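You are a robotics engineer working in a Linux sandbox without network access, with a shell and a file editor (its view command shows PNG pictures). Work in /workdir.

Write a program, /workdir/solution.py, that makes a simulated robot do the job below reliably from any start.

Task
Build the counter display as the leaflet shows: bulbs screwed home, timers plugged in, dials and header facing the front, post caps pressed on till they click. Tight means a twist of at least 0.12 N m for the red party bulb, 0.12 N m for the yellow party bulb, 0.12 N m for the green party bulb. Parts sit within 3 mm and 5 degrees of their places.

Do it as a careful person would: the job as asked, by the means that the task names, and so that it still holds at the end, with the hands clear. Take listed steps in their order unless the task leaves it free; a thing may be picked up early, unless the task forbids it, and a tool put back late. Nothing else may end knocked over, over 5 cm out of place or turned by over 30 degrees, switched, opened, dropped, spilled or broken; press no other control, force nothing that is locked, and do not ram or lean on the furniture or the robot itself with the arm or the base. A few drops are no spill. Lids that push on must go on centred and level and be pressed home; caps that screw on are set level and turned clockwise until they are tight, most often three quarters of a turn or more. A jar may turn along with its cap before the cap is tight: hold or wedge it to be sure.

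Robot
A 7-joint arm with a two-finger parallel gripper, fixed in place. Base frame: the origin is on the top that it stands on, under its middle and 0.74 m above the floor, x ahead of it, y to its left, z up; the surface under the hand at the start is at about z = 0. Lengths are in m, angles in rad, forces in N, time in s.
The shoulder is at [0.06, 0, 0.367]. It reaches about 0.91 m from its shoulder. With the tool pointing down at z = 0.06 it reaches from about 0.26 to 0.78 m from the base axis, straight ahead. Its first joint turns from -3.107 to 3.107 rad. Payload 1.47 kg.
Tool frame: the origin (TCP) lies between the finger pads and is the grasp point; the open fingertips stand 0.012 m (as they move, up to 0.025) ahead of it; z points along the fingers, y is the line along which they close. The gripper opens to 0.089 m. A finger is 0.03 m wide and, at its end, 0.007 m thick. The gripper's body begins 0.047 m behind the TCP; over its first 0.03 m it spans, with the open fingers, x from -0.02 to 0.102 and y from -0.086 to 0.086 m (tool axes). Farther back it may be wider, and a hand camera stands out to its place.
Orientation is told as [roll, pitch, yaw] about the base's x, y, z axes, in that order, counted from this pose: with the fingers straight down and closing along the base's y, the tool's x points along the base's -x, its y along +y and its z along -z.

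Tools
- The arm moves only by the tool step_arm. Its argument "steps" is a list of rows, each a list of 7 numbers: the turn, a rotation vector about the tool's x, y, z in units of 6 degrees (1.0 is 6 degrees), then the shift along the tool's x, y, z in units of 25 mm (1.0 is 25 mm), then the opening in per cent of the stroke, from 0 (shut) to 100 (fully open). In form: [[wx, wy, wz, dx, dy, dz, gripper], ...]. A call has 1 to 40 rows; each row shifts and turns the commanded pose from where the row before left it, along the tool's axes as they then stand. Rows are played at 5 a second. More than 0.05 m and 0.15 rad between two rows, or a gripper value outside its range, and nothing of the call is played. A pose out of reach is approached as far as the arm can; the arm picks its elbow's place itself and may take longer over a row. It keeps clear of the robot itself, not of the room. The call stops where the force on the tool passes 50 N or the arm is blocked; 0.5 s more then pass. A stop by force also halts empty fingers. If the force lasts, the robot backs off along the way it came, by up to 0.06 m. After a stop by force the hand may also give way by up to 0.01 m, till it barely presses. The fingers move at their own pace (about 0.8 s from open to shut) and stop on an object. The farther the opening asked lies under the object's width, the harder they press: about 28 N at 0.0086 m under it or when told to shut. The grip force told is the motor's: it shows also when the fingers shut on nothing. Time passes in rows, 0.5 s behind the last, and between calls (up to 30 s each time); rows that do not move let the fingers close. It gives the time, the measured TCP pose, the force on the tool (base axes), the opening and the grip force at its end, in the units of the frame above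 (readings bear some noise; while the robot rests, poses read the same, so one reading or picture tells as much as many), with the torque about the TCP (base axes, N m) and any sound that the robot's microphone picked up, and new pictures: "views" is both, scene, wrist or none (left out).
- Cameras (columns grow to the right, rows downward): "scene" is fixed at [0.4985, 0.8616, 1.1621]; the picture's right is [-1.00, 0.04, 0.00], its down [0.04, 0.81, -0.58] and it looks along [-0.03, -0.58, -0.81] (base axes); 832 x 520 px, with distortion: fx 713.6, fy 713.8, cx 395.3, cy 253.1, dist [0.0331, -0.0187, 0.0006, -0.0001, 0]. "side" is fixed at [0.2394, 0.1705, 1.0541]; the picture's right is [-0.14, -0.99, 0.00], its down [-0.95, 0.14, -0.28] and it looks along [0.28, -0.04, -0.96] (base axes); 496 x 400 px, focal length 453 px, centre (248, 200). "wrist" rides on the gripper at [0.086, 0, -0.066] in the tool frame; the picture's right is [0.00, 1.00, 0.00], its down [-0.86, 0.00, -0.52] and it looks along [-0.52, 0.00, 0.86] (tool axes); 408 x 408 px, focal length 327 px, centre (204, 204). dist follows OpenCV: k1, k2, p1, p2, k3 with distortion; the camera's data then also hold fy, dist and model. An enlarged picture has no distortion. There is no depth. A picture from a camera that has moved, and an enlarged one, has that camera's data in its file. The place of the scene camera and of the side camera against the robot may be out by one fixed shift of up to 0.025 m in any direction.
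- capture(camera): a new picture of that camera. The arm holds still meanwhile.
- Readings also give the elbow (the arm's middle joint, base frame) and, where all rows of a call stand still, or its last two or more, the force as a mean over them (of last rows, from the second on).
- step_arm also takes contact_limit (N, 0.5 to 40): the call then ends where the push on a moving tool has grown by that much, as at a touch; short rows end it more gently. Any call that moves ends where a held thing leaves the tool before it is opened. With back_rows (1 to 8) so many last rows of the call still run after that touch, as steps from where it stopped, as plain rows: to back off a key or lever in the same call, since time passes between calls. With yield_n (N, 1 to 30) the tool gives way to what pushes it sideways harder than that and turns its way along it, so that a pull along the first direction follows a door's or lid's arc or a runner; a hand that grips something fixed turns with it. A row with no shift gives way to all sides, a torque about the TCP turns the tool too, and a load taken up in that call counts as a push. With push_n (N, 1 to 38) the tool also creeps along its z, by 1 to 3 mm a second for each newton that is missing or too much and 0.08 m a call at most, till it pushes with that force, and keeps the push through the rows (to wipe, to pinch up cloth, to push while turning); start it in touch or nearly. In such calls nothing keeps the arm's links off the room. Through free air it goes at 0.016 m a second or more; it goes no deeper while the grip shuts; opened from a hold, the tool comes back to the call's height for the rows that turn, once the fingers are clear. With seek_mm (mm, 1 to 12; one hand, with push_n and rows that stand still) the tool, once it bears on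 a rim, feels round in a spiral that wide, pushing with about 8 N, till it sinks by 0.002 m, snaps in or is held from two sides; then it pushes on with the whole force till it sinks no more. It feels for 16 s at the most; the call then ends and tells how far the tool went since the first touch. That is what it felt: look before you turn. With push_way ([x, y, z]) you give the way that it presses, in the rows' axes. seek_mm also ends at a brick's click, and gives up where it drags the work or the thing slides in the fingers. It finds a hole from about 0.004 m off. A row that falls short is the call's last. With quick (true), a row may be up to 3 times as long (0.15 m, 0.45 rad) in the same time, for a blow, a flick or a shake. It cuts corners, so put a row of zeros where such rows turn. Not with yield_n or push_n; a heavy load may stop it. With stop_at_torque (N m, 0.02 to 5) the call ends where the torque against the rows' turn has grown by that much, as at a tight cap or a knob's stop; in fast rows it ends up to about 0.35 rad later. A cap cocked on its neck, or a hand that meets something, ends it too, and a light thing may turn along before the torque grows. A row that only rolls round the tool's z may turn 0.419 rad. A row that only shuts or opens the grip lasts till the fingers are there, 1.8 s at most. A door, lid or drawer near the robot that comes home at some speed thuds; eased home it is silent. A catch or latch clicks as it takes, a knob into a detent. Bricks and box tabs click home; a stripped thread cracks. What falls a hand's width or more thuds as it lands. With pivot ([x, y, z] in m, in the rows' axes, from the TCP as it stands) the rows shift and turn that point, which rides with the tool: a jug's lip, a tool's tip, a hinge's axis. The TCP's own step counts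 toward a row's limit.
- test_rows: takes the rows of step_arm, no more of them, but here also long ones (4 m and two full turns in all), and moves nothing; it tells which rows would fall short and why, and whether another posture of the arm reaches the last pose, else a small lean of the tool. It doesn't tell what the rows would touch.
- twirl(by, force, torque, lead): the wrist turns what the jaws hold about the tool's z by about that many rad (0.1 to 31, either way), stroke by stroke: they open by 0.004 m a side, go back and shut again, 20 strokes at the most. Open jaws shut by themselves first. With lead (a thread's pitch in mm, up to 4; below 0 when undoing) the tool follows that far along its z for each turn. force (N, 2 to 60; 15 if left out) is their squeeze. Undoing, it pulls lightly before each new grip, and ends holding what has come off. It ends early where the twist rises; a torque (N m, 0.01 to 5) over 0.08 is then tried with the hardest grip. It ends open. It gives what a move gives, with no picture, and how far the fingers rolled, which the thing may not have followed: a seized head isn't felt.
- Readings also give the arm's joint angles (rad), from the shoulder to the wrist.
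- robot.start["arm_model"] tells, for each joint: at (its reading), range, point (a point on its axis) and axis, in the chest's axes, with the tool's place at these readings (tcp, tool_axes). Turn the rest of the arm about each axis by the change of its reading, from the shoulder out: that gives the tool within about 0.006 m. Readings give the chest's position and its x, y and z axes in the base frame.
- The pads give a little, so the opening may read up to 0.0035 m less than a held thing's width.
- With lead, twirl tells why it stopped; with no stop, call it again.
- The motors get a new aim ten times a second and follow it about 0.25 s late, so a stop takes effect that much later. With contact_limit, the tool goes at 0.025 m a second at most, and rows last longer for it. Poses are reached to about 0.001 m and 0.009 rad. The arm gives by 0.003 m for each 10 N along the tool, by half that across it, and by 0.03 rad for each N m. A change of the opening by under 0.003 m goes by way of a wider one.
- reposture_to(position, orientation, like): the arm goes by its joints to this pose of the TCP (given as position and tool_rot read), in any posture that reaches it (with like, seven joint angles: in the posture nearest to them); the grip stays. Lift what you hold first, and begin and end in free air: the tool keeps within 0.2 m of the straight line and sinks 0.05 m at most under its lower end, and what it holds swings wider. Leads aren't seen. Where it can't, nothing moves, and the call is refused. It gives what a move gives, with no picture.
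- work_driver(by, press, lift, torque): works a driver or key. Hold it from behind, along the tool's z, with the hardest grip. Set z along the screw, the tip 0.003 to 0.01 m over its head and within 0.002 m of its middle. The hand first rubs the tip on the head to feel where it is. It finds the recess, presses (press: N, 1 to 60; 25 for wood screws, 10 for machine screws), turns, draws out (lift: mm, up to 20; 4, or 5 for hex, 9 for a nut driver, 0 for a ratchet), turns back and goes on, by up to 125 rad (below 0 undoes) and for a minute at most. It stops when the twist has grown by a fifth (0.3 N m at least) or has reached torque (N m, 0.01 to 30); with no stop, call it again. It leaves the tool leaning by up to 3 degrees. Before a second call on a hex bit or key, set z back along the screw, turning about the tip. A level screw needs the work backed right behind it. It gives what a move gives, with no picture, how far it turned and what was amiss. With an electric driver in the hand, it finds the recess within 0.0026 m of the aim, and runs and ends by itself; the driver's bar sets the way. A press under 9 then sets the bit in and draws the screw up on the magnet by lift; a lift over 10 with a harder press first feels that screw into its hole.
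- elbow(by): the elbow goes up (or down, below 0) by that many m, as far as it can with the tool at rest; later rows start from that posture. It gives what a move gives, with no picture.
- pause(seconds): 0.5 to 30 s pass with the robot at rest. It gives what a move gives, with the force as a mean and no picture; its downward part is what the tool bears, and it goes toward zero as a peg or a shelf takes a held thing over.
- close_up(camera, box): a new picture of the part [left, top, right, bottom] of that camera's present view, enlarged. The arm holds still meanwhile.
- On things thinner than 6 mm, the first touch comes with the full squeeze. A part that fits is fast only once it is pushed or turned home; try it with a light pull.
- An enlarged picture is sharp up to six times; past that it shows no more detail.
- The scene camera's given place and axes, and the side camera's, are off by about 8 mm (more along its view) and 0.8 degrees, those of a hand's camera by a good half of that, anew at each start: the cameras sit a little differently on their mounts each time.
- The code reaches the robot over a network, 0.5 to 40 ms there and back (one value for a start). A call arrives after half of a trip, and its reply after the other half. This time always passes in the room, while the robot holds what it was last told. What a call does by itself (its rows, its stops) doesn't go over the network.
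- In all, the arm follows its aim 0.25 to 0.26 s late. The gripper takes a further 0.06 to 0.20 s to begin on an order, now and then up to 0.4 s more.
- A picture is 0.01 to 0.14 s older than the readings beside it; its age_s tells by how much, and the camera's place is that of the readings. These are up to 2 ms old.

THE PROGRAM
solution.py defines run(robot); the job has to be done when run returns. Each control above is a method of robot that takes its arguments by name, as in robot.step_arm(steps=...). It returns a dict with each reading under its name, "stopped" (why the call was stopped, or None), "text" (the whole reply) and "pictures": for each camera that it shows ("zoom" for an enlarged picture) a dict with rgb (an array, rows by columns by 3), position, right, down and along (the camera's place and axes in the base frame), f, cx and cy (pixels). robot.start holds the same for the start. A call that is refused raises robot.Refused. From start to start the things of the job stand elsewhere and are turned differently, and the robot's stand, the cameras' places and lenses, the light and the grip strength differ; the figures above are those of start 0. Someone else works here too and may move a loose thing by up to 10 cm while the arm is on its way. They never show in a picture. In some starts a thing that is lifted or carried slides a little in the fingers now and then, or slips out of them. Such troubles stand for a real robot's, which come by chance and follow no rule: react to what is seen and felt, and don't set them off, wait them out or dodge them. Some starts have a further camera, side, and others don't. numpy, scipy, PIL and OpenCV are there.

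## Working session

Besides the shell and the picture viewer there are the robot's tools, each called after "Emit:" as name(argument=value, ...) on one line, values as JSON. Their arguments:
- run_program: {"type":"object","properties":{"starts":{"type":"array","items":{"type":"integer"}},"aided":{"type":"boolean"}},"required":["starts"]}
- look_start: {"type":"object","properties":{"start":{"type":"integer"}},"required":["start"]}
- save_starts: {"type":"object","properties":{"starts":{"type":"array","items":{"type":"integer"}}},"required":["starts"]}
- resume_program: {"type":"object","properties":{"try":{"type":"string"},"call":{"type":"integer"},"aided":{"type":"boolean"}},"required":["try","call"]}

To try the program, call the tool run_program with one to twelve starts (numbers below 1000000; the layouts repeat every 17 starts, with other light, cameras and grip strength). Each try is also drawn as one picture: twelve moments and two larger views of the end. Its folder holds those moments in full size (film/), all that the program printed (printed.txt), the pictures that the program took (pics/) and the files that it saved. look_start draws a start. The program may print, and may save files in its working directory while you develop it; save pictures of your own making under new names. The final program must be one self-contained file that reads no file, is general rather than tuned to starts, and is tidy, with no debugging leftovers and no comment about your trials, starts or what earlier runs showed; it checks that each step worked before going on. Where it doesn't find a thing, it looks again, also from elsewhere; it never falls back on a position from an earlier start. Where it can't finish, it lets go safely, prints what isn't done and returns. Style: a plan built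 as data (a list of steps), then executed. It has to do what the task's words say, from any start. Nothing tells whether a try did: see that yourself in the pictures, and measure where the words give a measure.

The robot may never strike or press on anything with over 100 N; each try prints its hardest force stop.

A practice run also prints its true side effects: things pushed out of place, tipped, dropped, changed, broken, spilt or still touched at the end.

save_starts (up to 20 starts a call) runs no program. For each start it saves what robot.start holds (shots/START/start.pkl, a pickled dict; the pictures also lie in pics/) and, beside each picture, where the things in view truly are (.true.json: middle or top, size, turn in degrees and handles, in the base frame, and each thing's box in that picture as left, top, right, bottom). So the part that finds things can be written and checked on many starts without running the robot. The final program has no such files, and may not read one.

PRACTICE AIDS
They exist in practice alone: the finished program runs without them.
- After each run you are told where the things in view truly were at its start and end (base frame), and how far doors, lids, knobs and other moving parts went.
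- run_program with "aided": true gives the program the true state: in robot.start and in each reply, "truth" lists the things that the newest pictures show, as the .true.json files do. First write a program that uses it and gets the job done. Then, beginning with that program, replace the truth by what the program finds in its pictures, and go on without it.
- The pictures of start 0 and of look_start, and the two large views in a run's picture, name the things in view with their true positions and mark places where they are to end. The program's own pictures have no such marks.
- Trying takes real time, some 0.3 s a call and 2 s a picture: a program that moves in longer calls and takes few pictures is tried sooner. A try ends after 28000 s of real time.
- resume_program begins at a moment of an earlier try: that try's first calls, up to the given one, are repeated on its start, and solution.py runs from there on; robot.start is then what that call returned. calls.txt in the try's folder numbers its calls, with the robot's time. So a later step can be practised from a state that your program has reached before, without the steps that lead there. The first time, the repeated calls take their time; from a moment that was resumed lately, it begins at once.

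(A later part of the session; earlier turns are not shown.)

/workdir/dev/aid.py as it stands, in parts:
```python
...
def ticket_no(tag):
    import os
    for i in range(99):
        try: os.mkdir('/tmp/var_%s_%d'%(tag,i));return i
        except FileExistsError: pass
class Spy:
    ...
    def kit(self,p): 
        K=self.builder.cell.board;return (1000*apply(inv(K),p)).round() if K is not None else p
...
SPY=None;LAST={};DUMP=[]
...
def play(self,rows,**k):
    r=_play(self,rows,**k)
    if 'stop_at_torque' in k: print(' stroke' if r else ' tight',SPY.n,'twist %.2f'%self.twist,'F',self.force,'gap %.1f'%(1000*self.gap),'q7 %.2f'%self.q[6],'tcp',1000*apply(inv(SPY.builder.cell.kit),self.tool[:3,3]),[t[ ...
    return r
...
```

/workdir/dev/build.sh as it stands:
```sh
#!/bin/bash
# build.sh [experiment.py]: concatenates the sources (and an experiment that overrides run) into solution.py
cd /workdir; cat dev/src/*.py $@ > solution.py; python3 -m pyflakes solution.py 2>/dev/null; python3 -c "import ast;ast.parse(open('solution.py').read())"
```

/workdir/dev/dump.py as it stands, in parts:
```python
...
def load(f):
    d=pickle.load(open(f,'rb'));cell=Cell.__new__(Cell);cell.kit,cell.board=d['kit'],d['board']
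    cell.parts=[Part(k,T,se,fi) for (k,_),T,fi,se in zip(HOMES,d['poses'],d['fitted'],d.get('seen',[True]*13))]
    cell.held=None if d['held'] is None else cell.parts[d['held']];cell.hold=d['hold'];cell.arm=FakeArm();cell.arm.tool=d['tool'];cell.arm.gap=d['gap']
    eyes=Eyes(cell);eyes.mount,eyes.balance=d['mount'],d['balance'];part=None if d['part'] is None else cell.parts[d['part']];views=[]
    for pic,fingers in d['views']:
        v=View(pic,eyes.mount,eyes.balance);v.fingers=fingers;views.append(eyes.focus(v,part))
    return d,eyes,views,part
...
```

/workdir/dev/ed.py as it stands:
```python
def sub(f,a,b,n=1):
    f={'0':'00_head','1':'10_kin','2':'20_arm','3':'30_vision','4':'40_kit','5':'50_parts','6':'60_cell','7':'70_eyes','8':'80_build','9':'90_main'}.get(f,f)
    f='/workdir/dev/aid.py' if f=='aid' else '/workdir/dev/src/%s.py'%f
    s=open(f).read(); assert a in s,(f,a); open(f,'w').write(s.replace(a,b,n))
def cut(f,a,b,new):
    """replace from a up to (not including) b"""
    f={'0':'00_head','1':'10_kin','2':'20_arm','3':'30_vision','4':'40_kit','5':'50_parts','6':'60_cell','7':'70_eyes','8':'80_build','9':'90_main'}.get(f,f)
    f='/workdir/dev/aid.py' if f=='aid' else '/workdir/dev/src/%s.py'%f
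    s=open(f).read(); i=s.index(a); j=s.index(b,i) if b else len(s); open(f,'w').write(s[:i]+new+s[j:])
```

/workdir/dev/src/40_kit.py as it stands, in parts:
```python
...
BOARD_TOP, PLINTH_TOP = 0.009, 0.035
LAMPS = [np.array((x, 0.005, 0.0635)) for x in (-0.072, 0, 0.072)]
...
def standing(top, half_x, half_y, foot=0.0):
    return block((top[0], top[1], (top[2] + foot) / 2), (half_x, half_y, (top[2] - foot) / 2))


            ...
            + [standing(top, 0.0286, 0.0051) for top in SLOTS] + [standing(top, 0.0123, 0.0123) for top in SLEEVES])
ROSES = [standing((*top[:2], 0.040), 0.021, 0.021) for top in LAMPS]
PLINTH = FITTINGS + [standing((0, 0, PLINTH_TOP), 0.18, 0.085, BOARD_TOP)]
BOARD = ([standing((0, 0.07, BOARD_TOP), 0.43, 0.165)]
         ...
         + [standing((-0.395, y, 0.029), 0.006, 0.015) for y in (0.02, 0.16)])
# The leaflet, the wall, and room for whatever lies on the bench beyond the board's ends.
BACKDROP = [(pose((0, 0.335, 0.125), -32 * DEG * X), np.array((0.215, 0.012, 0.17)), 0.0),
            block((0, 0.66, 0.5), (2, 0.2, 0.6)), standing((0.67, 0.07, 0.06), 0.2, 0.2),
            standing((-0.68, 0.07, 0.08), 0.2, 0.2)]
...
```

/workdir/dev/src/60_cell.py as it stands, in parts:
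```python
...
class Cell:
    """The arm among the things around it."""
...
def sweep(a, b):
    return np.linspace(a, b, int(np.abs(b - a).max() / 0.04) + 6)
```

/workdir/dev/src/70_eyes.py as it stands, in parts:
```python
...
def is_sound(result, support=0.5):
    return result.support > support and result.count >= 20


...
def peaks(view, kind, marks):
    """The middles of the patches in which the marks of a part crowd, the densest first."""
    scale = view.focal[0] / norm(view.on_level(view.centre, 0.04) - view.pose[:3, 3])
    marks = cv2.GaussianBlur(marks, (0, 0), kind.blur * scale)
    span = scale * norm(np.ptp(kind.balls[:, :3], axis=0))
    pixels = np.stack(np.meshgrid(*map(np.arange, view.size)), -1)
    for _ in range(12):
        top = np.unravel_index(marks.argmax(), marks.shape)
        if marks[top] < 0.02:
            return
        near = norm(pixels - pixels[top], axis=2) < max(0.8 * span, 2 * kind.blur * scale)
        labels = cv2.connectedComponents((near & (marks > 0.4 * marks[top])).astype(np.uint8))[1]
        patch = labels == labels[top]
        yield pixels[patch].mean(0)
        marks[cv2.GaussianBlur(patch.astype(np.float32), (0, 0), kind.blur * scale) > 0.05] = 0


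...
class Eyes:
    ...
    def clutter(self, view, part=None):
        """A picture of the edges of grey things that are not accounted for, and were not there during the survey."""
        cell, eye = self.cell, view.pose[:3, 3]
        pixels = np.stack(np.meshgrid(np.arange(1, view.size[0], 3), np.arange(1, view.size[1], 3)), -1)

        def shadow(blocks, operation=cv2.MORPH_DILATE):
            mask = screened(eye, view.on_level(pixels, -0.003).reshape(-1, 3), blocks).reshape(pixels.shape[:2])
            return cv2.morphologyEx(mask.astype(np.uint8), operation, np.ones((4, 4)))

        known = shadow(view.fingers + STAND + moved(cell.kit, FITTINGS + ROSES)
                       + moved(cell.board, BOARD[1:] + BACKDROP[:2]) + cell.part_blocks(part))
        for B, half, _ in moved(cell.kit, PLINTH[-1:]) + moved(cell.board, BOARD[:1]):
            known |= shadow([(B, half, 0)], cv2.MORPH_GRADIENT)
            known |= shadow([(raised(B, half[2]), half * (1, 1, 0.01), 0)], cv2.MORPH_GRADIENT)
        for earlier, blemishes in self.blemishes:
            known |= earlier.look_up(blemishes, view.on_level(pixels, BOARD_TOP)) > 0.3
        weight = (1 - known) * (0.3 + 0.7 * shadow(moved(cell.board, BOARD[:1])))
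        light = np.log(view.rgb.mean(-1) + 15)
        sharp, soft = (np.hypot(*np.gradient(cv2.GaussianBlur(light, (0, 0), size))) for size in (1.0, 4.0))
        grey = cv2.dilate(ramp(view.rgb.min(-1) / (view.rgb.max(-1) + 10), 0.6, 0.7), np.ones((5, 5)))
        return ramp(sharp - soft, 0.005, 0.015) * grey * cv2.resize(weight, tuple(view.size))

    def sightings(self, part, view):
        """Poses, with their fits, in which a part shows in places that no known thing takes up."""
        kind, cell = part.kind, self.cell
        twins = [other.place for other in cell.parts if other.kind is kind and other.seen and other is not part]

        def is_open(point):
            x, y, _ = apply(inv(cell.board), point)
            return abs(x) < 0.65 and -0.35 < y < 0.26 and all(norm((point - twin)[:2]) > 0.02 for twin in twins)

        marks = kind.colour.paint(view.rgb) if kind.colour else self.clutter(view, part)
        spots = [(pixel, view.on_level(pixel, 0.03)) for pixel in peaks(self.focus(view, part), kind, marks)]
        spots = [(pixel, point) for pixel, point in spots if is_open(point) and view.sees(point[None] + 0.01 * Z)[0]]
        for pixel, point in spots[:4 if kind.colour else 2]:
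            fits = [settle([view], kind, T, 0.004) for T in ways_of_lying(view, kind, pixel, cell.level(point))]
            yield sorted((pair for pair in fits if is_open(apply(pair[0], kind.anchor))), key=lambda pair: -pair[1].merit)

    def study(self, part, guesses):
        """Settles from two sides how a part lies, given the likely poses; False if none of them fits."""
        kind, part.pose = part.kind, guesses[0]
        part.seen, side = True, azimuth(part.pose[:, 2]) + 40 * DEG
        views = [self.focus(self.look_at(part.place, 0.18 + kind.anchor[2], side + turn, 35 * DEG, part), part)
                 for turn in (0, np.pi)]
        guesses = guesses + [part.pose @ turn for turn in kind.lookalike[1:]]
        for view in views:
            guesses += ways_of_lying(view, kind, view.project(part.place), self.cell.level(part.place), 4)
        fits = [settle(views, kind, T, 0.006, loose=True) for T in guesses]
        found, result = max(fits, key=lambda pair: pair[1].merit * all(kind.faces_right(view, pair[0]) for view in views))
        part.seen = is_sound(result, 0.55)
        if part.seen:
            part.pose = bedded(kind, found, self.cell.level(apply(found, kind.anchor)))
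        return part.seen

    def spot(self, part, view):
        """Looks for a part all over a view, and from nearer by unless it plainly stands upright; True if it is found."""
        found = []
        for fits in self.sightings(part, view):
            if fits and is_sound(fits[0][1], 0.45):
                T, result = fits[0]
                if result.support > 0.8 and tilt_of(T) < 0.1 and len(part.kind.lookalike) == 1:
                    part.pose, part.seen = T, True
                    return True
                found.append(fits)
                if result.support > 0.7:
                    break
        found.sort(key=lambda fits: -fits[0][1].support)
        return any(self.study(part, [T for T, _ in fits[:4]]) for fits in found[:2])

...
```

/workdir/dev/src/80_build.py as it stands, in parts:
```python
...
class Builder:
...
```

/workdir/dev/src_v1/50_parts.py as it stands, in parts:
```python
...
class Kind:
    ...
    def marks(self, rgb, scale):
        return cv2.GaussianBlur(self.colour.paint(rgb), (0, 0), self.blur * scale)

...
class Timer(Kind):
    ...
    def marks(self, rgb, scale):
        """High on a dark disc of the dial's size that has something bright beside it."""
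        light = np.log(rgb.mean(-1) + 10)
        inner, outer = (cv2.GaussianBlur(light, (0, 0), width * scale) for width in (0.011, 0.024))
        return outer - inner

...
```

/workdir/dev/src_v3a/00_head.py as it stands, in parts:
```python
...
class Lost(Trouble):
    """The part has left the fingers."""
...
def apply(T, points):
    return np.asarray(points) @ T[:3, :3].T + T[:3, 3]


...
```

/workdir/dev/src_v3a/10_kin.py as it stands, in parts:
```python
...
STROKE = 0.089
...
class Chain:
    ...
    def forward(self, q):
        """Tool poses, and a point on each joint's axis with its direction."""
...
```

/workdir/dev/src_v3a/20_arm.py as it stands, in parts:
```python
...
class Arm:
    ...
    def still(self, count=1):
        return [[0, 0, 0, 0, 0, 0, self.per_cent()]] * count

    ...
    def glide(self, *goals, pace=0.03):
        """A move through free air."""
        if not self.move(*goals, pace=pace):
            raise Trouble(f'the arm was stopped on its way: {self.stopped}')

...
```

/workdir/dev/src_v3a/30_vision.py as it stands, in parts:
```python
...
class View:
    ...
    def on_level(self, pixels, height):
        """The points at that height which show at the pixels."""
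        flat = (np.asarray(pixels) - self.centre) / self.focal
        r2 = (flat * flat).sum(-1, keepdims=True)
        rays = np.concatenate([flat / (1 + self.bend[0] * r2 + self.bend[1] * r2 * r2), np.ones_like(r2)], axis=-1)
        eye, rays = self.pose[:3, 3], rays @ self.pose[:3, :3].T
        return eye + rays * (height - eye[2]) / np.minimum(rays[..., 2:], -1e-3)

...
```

View /tmp/m.png

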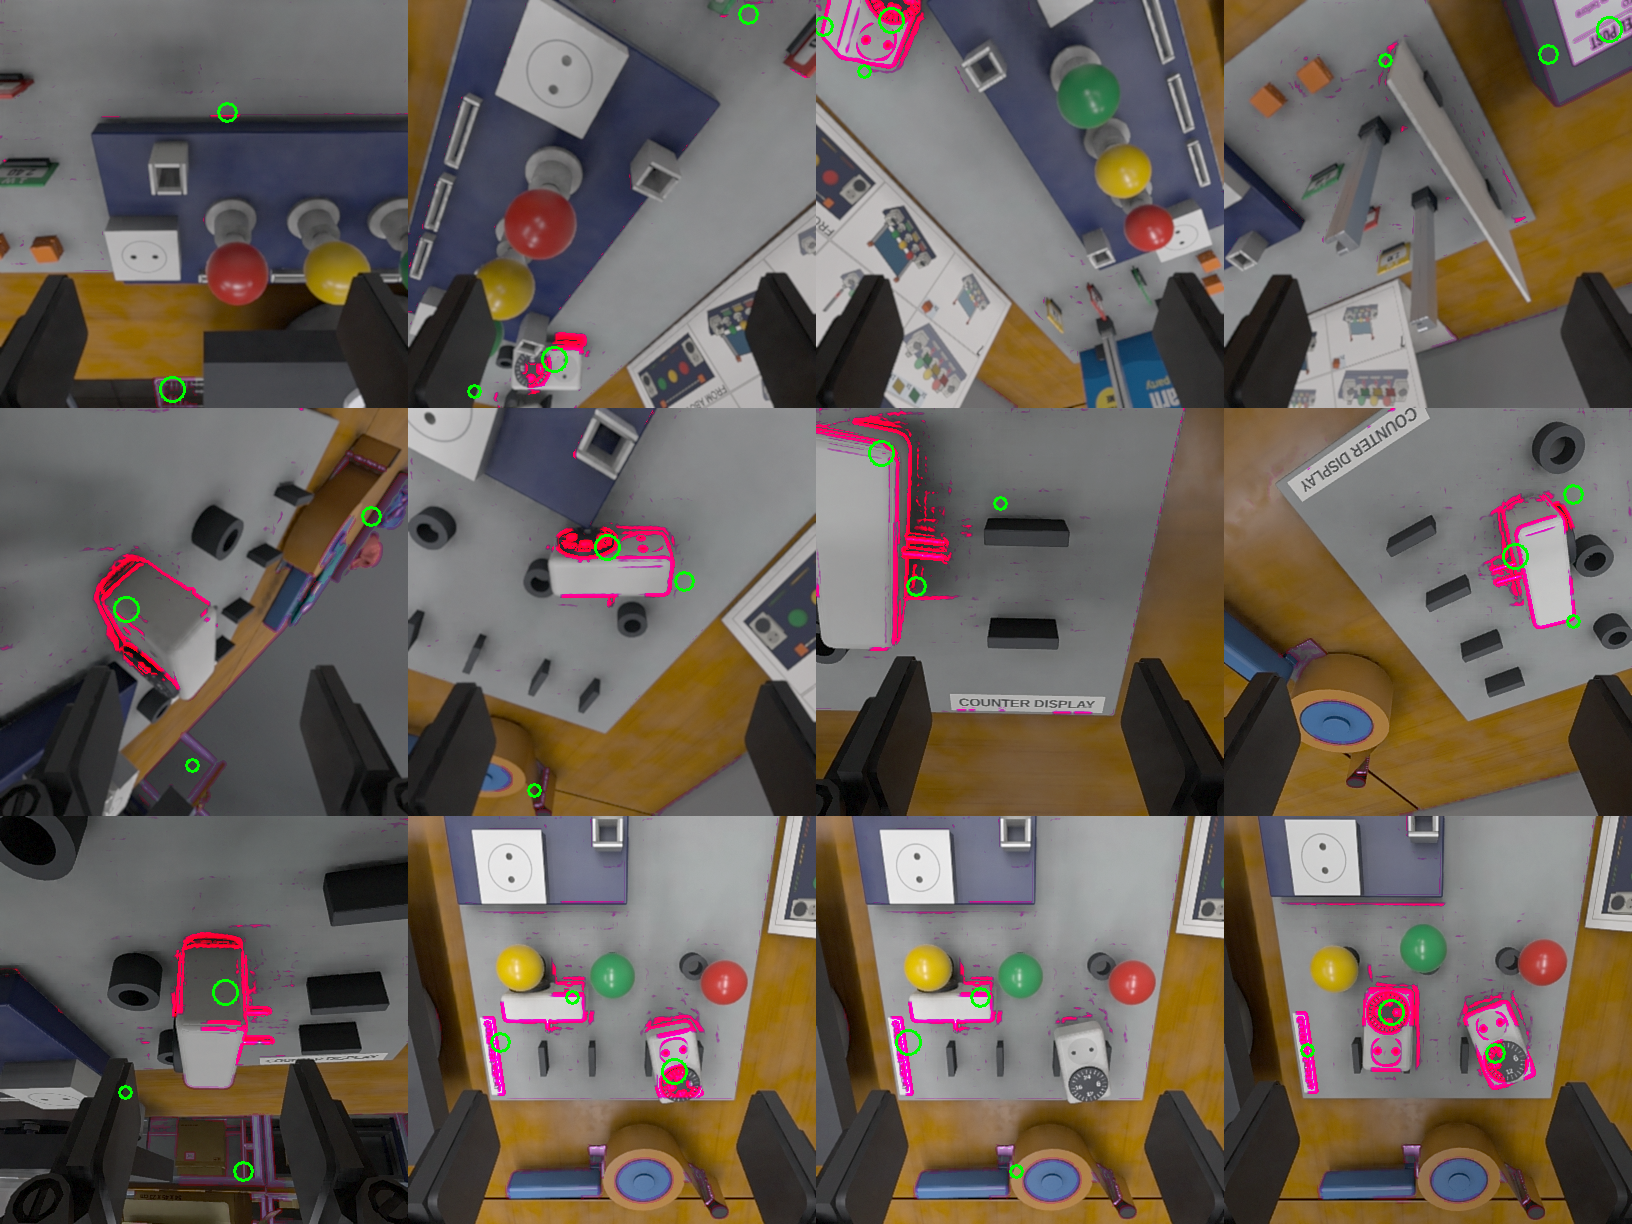

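```bash
cd /workdir/dev && python3 - <<'EOF'
from dump import *
d,eyes,views,part=load('/workdir/runs/020_start3/d0005_spot3.pkl');v=views[0]
print(1000*apply(inv(d['board']),v.on_level(np.array([(74,202),(86,202),(84,278),(96,278.)]),.009)))
EOF
grep -h "^ study.*True" ../runs/0{17,19,20}*/printed.txt | sed 's/  */ /g' | cut -c1-130
```

```text
[[311.23 -88.24   8.99]
 [311.23 -73.61   8.99]
 [420.32 -90.51   8.99]
 [420.31 -74.43   8.99]]
 study 17 red party bulb True err [-0.2 -1.2 -0. ] yaw - tilt 4.9/0 sup 0.83 n 108
 study 21 dial timer True err [ 0.5 -0.4 -0.7] yaw 0 tilt 22.7/23 sup 0.95 n 191
 study 25 dial timer True err [ 1. 0.3 -0.1] yaw 0 tilt 23.6/24 sup 0.92 n 186
 study 30 post cap True err [ 0.6 -0.2 -0.5] yaw 0 tilt 2.4/0 sup 0.84 n 84
 study 431 header board True err [ 85.9 -119.6 -64.9] yaw -90 tilt 88.4/2 sup 0.64 n 81
 study 20 post cap True err [-0.8 0.4 -0.1] yaw 1 tilt 1.3/0 sup 0.93 n 93
 study 236 dial timer True err [-0.9 0.3 0.6] yaw 156 tilt 89.2/90 sup 0.89 n 161
 study 396 yellow price ticket True err [-1.4 0.5 -0.4] yaw 1 tilt 90.3/90 sup 0.97 n 113
 study 449 green price ticket True err [-0.9 0.4 -0.2] yaw 179 tilt 0.6/0 sup 0.87 n 83
 study 581 green price ticket True err [-0.9 0.3 -0.8] yaw 180 tilt 67.6/111 sup 0.88 n 102
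 study 18 post cap True err [ 0.5 -1. 0.3] yaw 0 tilt 3.7/0 sup 0.89 n 89
 study 315 dial timer True err [ 0.5 -0.2 0.1] yaw 1 tilt 50.8/50 sup 0.84 n 180
 study 437 dial timer True err [ 0. -0.3 0. ] yaw -151 tilt 89.6/90 sup 0.77 n 138
 study 17 dial timer True err [-0.3 0.8 -0.3] yaw -155 tilt 89.6/90 sup 0.84 n 109
```

```bash
cd /workdir/dev && cat > /tmp/e.py <<'EOF'
import sys; sys.path.insert(0,'/workdir/dev')
from ed import *
sub('4',"ROSES = [standing((*top[:2], 0.040), 0.021, 0.021) for top in LAMPS]\n","")
sub('4',"# The leaflet, the wall","""# Too low to be in the way: the roses round the lamp holders, and the board's label.
ROSES = [standing((*top[:2], 0.040), 0.021, 0.021) for top in LAMPS]
LABEL = [standing((0.366, -0.082, BOARD_TOP), 0.055, 0.008)]
# The leaflet, the wall""")
sub('7',"BOARD[1:] + BACKDROP[:2])","BOARD[1:] + LABEL + BACKDROP[:2])")
sub('7',"is_sound(result, 0.55)\n        if part.seen:\n            part.pose = bedded","is_sound(result, 0.65)\n        if part.seen:\n            part.pose = bedded")
sub('7',"if marks[top] < 0.02:","if marks[top] < 0.04:")
sub('7',"spots[:4 if kind.colour else 2]","spots[:4]")
sub('7',"if fits and is_sound(fits[0][1], 0.45):","if fits and is_sound(fits[0][1], 0.45 if part.kind.colour else 0.3):")
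EOF
python3 /tmp/e.py
cat > exp_drop.py <<'EOF'
VARIANTS=[('ticket',),('post','cap'),('timer','green bulb')]
RNG=np.random.default_rng();PENDING=[]
_swing=Cell.swing
def swing(self,q):
    arm=self.arm
    if self.held and PENDING:
        PENDING.pop();poses=self.chain.forward(sweep(arm.q,q))[0];n=int(len(poses)*RNG.uniform(.1,.8))+1
        arm.glide(*poses[:n+1][:0:-3][::-1]);print(' DROP',SPY.n,'at',SPY.kit((arm.tool@self.hold)[:3,3]))
        arm.opening=min(STROKE,arm.gap+.02);arm.play(arm.still(3));arm.opening=0;arm.play(arm.still());arm.play(arm.still(2));raise Lost('by hand')
    _swing(self,q)
Cell.swing=swing
_perf=Builder.perform
def perform(self,step):
    PENDING[:]=[1];return _perf(self,step)
Builder.perform=perform
_run=run
def run(robot):
    global ONLY
    ONLY=VARIANTS[ticket_no(TAG)%len(VARIANTS)];print(ONLY);_run(robot)
TAG='d1'
EOF
cd /workdir && bash dev/build.sh dev/aid.py dev/exp_drop.py
```

```text
(no output)
```

Emit:
run_program(starts=[0,14,3,2,7,6], aided=true)

```text
start 0: the program ran to its end; ended at 1396 s after 333 calls; force stops 0; side effects: none; picture: runs/022_start0/film.png
truly, at the start (base frame, m): grooved post middle [0.694, 0.289, 0.098], turned -135.0 degrees; grooved post middle [0.764, 0.218, 0.098], turned -135.0 degrees; header board middle [0.786, 0.296, 0.074], turned -45.0 degrees; red price ticket middle [0.697, 0.172, 0.027], turned -135.0 degrees; yellow price ticket middle [0.747, 0.123, 0.027], turned -135.0 degrees; green price ticket middle [0.648, 0.222, 0.027], turned -135.0 degrees; post cap middle [0.63, 0.331, 0.018], turned -135.0 degrees; post cap middle [0.581, 0.282, 0.018], turned -135.0 degrees; red party bulb middle [0.372, -0.224, 0.048], turned -34.0 degrees; yellow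 party bulb middle [0.255, -0.079, 0.048], turned -135.0 degrees; green party bulb middle [0.319, -0.142, 0.048], turned -135.0 degrees; dial timer middle [0.199, -0.185, 0.04], turned -135.0 degrees; dial timer middle [0.291, -0.277, 0.04], turned -135.0 degrees; blue tape gun middle [0.117, -0.352, 0.029], turned -43.0 degrees; display plinth middle [0.443, 0.081, 0.04], turned -135.0 degrees; display kit board middle [0.492, 0.031, 0.019], turned -135.0 degrees
truly, at the end (base frame, m): grooved post middle [0.694, 0.289, 0.098], turned -135.0 degrees; grooved post middle [0.764, 0.218, 0.098], turned -135.0 degrees; header board middle [0.786, 0.296, 0.074], turned -45.0 degrees; red price ticket middle [0.697, 0.172, 0.027], turned -135.0 degrees; yellow price ticket middle [0.747, 0.123, 0.027], turned -135.0 degrees; green price ticket middle [0.648, 0.222, 0.027], turned -135.0 degrees; post cap middle [0.63, 0.332, 0.018], turned -135.0 degrees; post cap middle [0.581, 0.282, 0.018], turned -135.0 degrees; red party bulb middle [0.372, -0.223, 0.048], turned -34.0 degrees; yellow party bulb middle [0.251, -0.076, 0.048], turned -127.0 degrees; green party bulb middle [0.395, 0.026, 0.083], turned 176.0 degrees; dial timer middle [0.314, -0.089, 0.058], turned -91.0 degrees; dial timer middle [0.533, 0.201, 0.066], turned -135.0 degrees; display plinth middle [0.443, 0.081, 0.04], turned -135.0 degrees; display kit board middle [0.492, 0.031, 0.019], turned -135.0 degrees
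                                                                                                                                                                                                                                                                                                                                                                                                                                                                                                                                                                                                                                                                                                                                                                                                                                                                                                                                                                                                                                                                                                                                                                                                                                                                                                                                                                                                                                                                                                                                                                                                                                                                                                                                                                                                                                                                                                                                                                                                                                                                                                                                                                                                                                                                                                                                                                                                                                                                                                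            NOT DONE ['plug in the right timer'] ['Runaway()'] calls 333 real 2017 cpu 907 pics 102

start 14: the program ran to its end; ended at 909 s after 394 calls; force stops 0; side effects: none; picture: runs/022_start14/film.png
truly, at the start (base frame, m): grooved post middle [0.286, 0.345, 0.098], turned -90.0 degrees; grooved post middle [0.386, 0.345, 0.098], turned -90.0 degrees; header board middle [0.346, 0.415, 0.074], turned 0.0 degrees; red price ticket middle [0.371, 0.265, 0.027], turned -90.0 degrees; yellow price ticket middle [0.441, 0.265, 0.027], turned -90.0 degrees; green price ticket middle [0.301, 0.265, 0.027], turned -90.0 degrees; post cap middle [0.231, 0.336, 0.018], turned -117.0 degrees; post cap middle [0.211, 0.26, 0.018], turned -90.0 degrees; red party bulb middle [0.432, -0.241, 0.048], turned 42.0 degrees; yellow party bulb middle [0.236, -0.225, 0.048], turned -90.0 degrees; green party bulb middle [0.312, -0.244, 0.048], turned 47.0 degrees; dial timer middle [0.271, -0.34, 0.04], turned -90.0 degrees; dial timer middle [0.401, -0.34, 0.04], turned -90.0 degrees; display leaflet middle [0.596, 0.02, 0.133], turned -90.0 degrees; shipping label middle [0.243, 0.565, 0.075], turned -90.0 degrees; label feeder middle [0.269, 0.565, 0.038], turned -90.0 degrees
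truly, at the end (base frame, m): grooved post middle [0.322, 0.14, 0.124], turned -90.0 degrees; grooved post middle [0.322, -0.1, 0.124], turned 90.0 degrees; header board middle [0.346, 0.415, 0.074], turned 0.0 degrees; red price ticket middle [0.371, 0.265, 0.027], turned -90.0 degrees; yellow price ticket middle [0.441, 0.265, 0.027], turned -90.0 degrees; green price ticket middle [0.301, 0.265, 0.027], turned -90.0 degrees; post cap middle [0.322, 0.14, 0.212], turned 90.0 degrees; post cap middle [0.429, -0.099, 0.02], turned 56.0 degrees; red party bulb middle [0.432, -0.241, 0.048], turned 42.0 degrees; yellow party bulb middle [0.236, -0.225, 0.048], turned -90.0 degrees; green party bulb middle [0.312, -0.244, 0.048], turned 47.0 degrees; dial timer middle [0.271, -0.34, 0.04], turned -90.0 degrees; dial timer middle [0.401, -0.34, 0.04], turned -90.0 degrees; display plinth middle [0.256, 0.02, 0.04], turned -90.0 degrees; display kit board middle [0.326, 0.02, 0.019], turned -90.0 degrees
                                                                                                                                                                                                                                                                                                                                                                                                                                                                                                                                                                                                                                                                                                                                                                                                                                                                                                                                                                                                                                                                                                                                                                                                                                                                                                                                                                                                                                    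                                                                                                                                                                                                                                                                                                                                                                                                                                                                                                                                                                                                                                                                                                                                                                                                                                                                                                                                                                                                                                                                                     NOT DONE ['press on the right cap'] [] calls 394 real 1280 cpu 305 pics 86

start 3: the program ran to its end; ended at 1233 s after 406 calls; force stops 0; side effects: none; picture: runs/022_start3/film.png
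truly, at the start (base frame, m): grooved post middle [0.286, 0.645, 0.098], turned -90.0 degrees; grooved post middle [0.386, 0.645, 0.098], turned -90.0 degrees; header board middle [0.346, 0.715, 0.074], turned 0.0 degrees; red price ticket middle [0.371, 0.565, 0.027], turned -90.0 degrees; yellow price ticket middle [0.441, 0.565, 0.027], turned -90.0 degrees; green price ticket middle [0.301, 0.565, 0.027], turned -90.0 degrees; post cap middle [0.211, 0.63, 0.018], turned -90.0 degrees; post cap middle [0.211, 0.56, 0.018], turned -90.0 degrees; red party bulb middle [0.436, 0.068, 0.048], turned 159.0 degrees; yellow party bulb middle [0.236, 0.08, 0.048], turned -89.0 degrees; green party bulb middle [0.326, 0.075, 0.048], turned -90.0 degrees; dial timer middle [0.254, 0.032, 0.035], turned 126.0 degrees; dial timer middle [0.398, -0.031, 0.04], turned 12.0 degrees; display plinth middle [0.256, 0.32, 0.04], turned -90.0 degrees
truly, at the end (base frame, m): grooved post middle [0.286, 0.645, 0.098], turned -90.0 degrees; grooved post middle [0.386, 0.645, 0.098], turned -90.0 degrees; header board middle [0.346, 0.715, 0.074], turned 0.0 degrees; red price ticket middle [0.225, 0.472, 0.075], turned -86.0 degrees; yellow price ticket middle [0.19, 0.32, 0.053], turned 90.0 degrees; green price ticket middle [0.19, 0.248, 0.053], turned 91.0 degrees; post cap middle [0.211, 0.63, 0.018], turned -90.0 degrees; post cap middle [0.211, 0.56, 0.018], turned -90.0 degrees; red party bulb middle [0.436, 0.068, 0.048], turned 159.0 degrees; yellow party bulb middle [0.236, 0.08, 0.048], turned -89.0 degrees; green party bulb middle [0.326, 0.075, 0.048], turned -90.0 degrees; dial timer middle [0.254, 0.032, 0.035], turned 127.0 degrees; dial timer middle [0.398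, -0.031, 0.04], turned 12.0 degrees; display plinth middle [0.256, 0.32, 0.04], turned -90.0 degrees; display kit board middle [0.326, 0.32, 0.019], turned -90.0 degrees; display leaflet middle [0.596, 0.32, 0.133], turned -90.0 degrees
                                                                                                                                                                                                                                                                                                                                                                                                                                                                                                                                                                                                                                                                                                                                                                                                                                                                                                                                                                                                                                                                                                                                                                                                                                                                                                                                                                                                                                                                                                                                                                                                                                                                                                                                                                                                                                                                                                                                                                                                                                                                                                                                                                                                                                                  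                                                                                                                                                                                                                                                                      NOT DONE ['slot in the red ticket'] [] calls 406 real 1655 cpu 576 pics 130

start 2: the program ran to its end; ended at 1392 s after 353 calls; force stops 0; side effects: none; picture: runs/022_start2/film.png
truly, at the start (base frame, m): grooved post middle [0.286, 0.445, 0.098], turned -90.0 degrees; grooved post middle [0.386, 0.445, 0.098], turned -90.0 degrees; header board middle [0.346, 0.515, 0.074], turned 0.0 degrees; red price ticket middle [0.371, 0.365, 0.027], turned -90.0 degrees; yellow price ticket middle [0.441, 0.365, 0.027], turned -90.0 degrees; green price ticket middle [0.301, 0.365, 0.027], turned -90.0 degrees; post cap middle [0.211, 0.43, 0.018], turned -90.0 degrees; post cap middle [0.206, 0.375, 0.018], turned 6.0 degrees; red party bulb middle [0.425, -0.144, 0.048], turned -33.0 degrees; yellow party bulb middle [0.236, -0.125, 0.048], turned -90.0 degrees; green party bulb middle [0.326, -0.125, 0.048], turned -90.0 degrees; dial timer middle [0.271, -0.24, 0.04], turned -90.0 degrees; dial timer middle [0.395, -0.255, 0.04], turned -45.0 degrees; display leaflet middle [0.596, 0.12, 0.133], turned -90.0 degrees; display kit board middle [0.326, 0.12, 0.019], turned -90.0 degrees; display plinth middle [0.256, 0.12, 0.04], turned -90.0 degrees
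truly, at the end (base frame, m): grooved post middle [0.286, 0.445, 0.098], turned -90.0 degrees; grooved post middle [0.386, 0.445, 0.098], turned -90.0 degrees; header board middle [0.346, 0.515, 0.074], turned 0.0 degrees; red price ticket middle [0.371, 0.365, 0.027], turned -90.0 degrees; yellow price ticket middle [0.441, 0.365, 0.027], turned -90.0 degrees; green price ticket middle [0.301, 0.365, 0.027], turned -90.0 degrees; post cap middle [0.211, 0.43, 0.018], turned -90.0 degrees; post cap middle [0.206, 0.375, 0.018], turned 6.0 degrees; red party bulb middle [0.388, -0.198, 0.026], turned 87.0 degrees; yellow party bulb middle [0.233, -0.122, 0.048], turned -91.0 degrees; green party bulb middle [0.29, -0.145, 0.026], turned -163.0 degrees; dial timer middle [0.271, -0.223, 0.044], turned 179.0 degrees; dial timer middle [0.234, 0.268, 0.066], turned -90.0 degrees; shipping label middle [0.243, 0.665, 0.075], turned -90.0 degrees; label feeder middle [0.269, 0.665, 0.038], turned -90.0 degrees
                                                                                                                                                                                                                                                                                                                                                                                                                                                                                                                                                                                                                                                                                                                                                                                                                                                                                                                                                                                                                                                                                                                                                                                                                                                                                                                                                                                                                               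                                                                                                                                                                                                                                                                                                                                                                                                                                                                                                                                                                                                                                                                                                                                                                                                                                                                                                                                                                                                                                                  NOT DONE ['screw in the green bulb', 'plug in the right timer'] ['Runaway()'] calls 353 real 2001 cpu 887 pics 119

start 7: the program ran to its end; ended at 589 s after 274 calls; force stops 0; side effects: none; picture: runs/022_start7/film.png
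truly, at the start (base frame, m): grooved post middle [0.286, 0.145, 0.098], turned -90.0 degrees; grooved post middle [0.386, 0.145, 0.098], turned -90.0 degrees; header board middle [0.346, 0.215, 0.074], turned 0.0 degrees; red price ticket middle [0.371, 0.065, 0.027], turned -90.0 degrees; yellow price ticket middle [0.441, 0.065, 0.027], turned -90.0 degrees; green price ticket middle [0.301, 0.065, 0.027], turned -90.0 degrees; post cap middle [0.211, 0.13, 0.018], turned -90.0 degrees; post cap middle [0.211, 0.06, 0.018], turned -90.0 degrees; red party bulb middle [0.416, -0.425, 0.048], turned -90.0 degrees; yellow party bulb middle [0.254, -0.442, 0.048], turned -141.0 degrees; green party bulb middle [0.326, -0.425, 0.048], turned -90.0 degrees; dial timer middle [0.271, -0.54, 0.04], turned -90.0 degrees; dial timer middle [0.401, -0.54, 0.04], turned -90.0 degrees; display leaflet middle [0.596, -0.18, 0.133], turned -90.0 degrees; display kit board middle [0.326, -0.18, 0.019], turned -90.0 degrees; display plinth middle [0.256, -0.18, 0.04], turned -90.0 degrees
truly, at the end (base frame, m): grooved post middle [0.286, 0.145, 0.098], turned -90.0 degrees; grooved post middle [0.386, 0.145, 0.098], turned -90.0 degrees; header board middle [0.346, 0.215, 0.074], turned 0.0 degrees; red price ticket middle [0.19, -0.108, 0.053], turned -90.0 degrees; yellow price ticket middle [0.19, -0.18, 0.053], turned -90.0 degrees; green price ticket middle [0.191, -0.252, 0.053], turned 90.0 degrees; post cap middle [0.211, 0.13, 0.018], turned -90.0 degrees; post cap middle [0.211, 0.06, 0.018], turned -90.0 degrees; red party bulb middle [0.416, -0.425, 0.048], turned -90.0 degrees; yellow party bulb middle [0.254, -0.442, 0.048], turned -141.0 degrees; green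 party bulb middle [0.326, -0.425, 0.048], turned -90.0 degrees; dial timer middle [0.271, -0.54, 0.04], turned -90.0 degrees; dial timer middle [0.401, -0.54, 0.04], turned -90.0 degrees; display leaflet middle [0.596, -0.18, 0.133], turned -90.0 degrees; display plinth middle [0.256, -0.18, 0.04], turned -90.0 degrees; display kit board middle [0.326, -0.18, 0.019], turned -90.0 degrees
                                                                                                                                                                                                                                                                                                                                                                                                                                                                                                                                                                                                                                                                                                                                                                                                                                                                                                                                                                                                                                                                                                                                                                                                                                                                                                                                                                                                                                                                                                                                                                                                                                                                                                                                                                                                                                                                                                                                                                                                                                                                                        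                                                                                                                                                                                                                                                                                                                                                                                                                                                          NOT DONE [] [] calls 274 real 842 cpu 228 pics 52

start 6: the program ran to its end; ended at 1526 s after 623 calls; force stops 0; side effects: disp cap0 is still touched; picture: runs/022_start6/film.png
truly, at the start (base frame, m): grooved post middle [0.658, 0.254, 0.098], turned -135.0 degrees; grooved post middle [0.729, 0.183, 0.098], turned -135.0 degrees; header board middle [0.75, 0.261, 0.074], turned -45.0 degrees; red price ticket middle [0.662, 0.137, 0.027], turned -135.0 degrees; yellow price ticket middle [0.711, 0.088, 0.027], turned -135.0 degrees; green price ticket middle [0.612, 0.187, 0.027], turned -135.0 degrees; post cap middle [0.595, 0.296, 0.018], turned -135.0 degrees; post cap middle [0.545, 0.233, 0.018], turned -40.0 degrees; red party bulb middle [0.347, -0.241, 0.048], turned -135.0 degrees; yellow party bulb middle [0.22, -0.114, 0.048], turned -135.0 degrees; green party bulb middle [0.284, -0.178, 0.048], turned -135.0 degrees; dial timer middle [0.163, -0.22, 0.04], turned -135.0 degrees; dial timer middle [0.264, -0.314, 0.04], turned 11.0 degrees; display plinth middle [0.407, 0.045, 0.04], turned -135.0 degrees; display kit board middle [0.457, -0.004, 0.019], turned -135.0 degrees; display leaflet middle [0.647, -0.195, 0.133], turned -135.0 degrees
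truly, at the end (base frame, m): grooved post middle [0.539, 0.083, 0.124], turned -135.0 degrees; grooved post middle [0.37, -0.086, 0.124], turned 45.0 degrees; header board middle [0.75, 0.261, 0.074], turned -45.0 degrees; red price ticket middle [0.662, 0.137, 0.027], turned -135.0 degrees; yellow price ticket middle [0.711, 0.088, 0.027], turned -135.0 degrees; green price ticket middle [0.619, 0.189, 0.027], turned -135.0 degrees; post cap middle [0.37, -0.087, 0.222], turned -135.0 degrees; post cap middle [0.487, -0.086, 0.02], turned -3.0 degrees; red party bulb middle [0.347, -0.241, 0.048], turned -135.0 degrees; yellow party bulb middle [0.22, -0.114, 0.048], turned -135.0 degrees; green party bulb middle [0.284, -0.178, 0.048], turned -135.0 degrees; dial timer middle [0.163, -0.22, 0.04], turned -135.0 degrees; dial timer middle [0.264, -0.314, 0.04], turned 11.0 degrees; display plinth middle [0.407, 0.045, 0.04], turned -135.0 degrees; display kit board middle [0.457, -0.004, 0.019], turned -135.0 degrees; display leaflet middle [0.652, -0.2, 0.133], turned -135.0 degrees
                                                                                                                                                                                                                                                                                                                                                                                                                                                                                                                                                                                                                                                                                                                                                                                                                                                                                                                                                                                                                                                                                                                                                                                                                                                                                                                                            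                                                                                                                                                                                                                                                                                                                                                                                                                                                                                                                                                                                                                                                                                                                                                                                                                                                                                                                                                                                                                                                                                                                                        NOT DONE ['press on the left cap', 'press on the right cap'] ['Runaway()'] calls 623 real 2001 cpu 536 pics 136
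```

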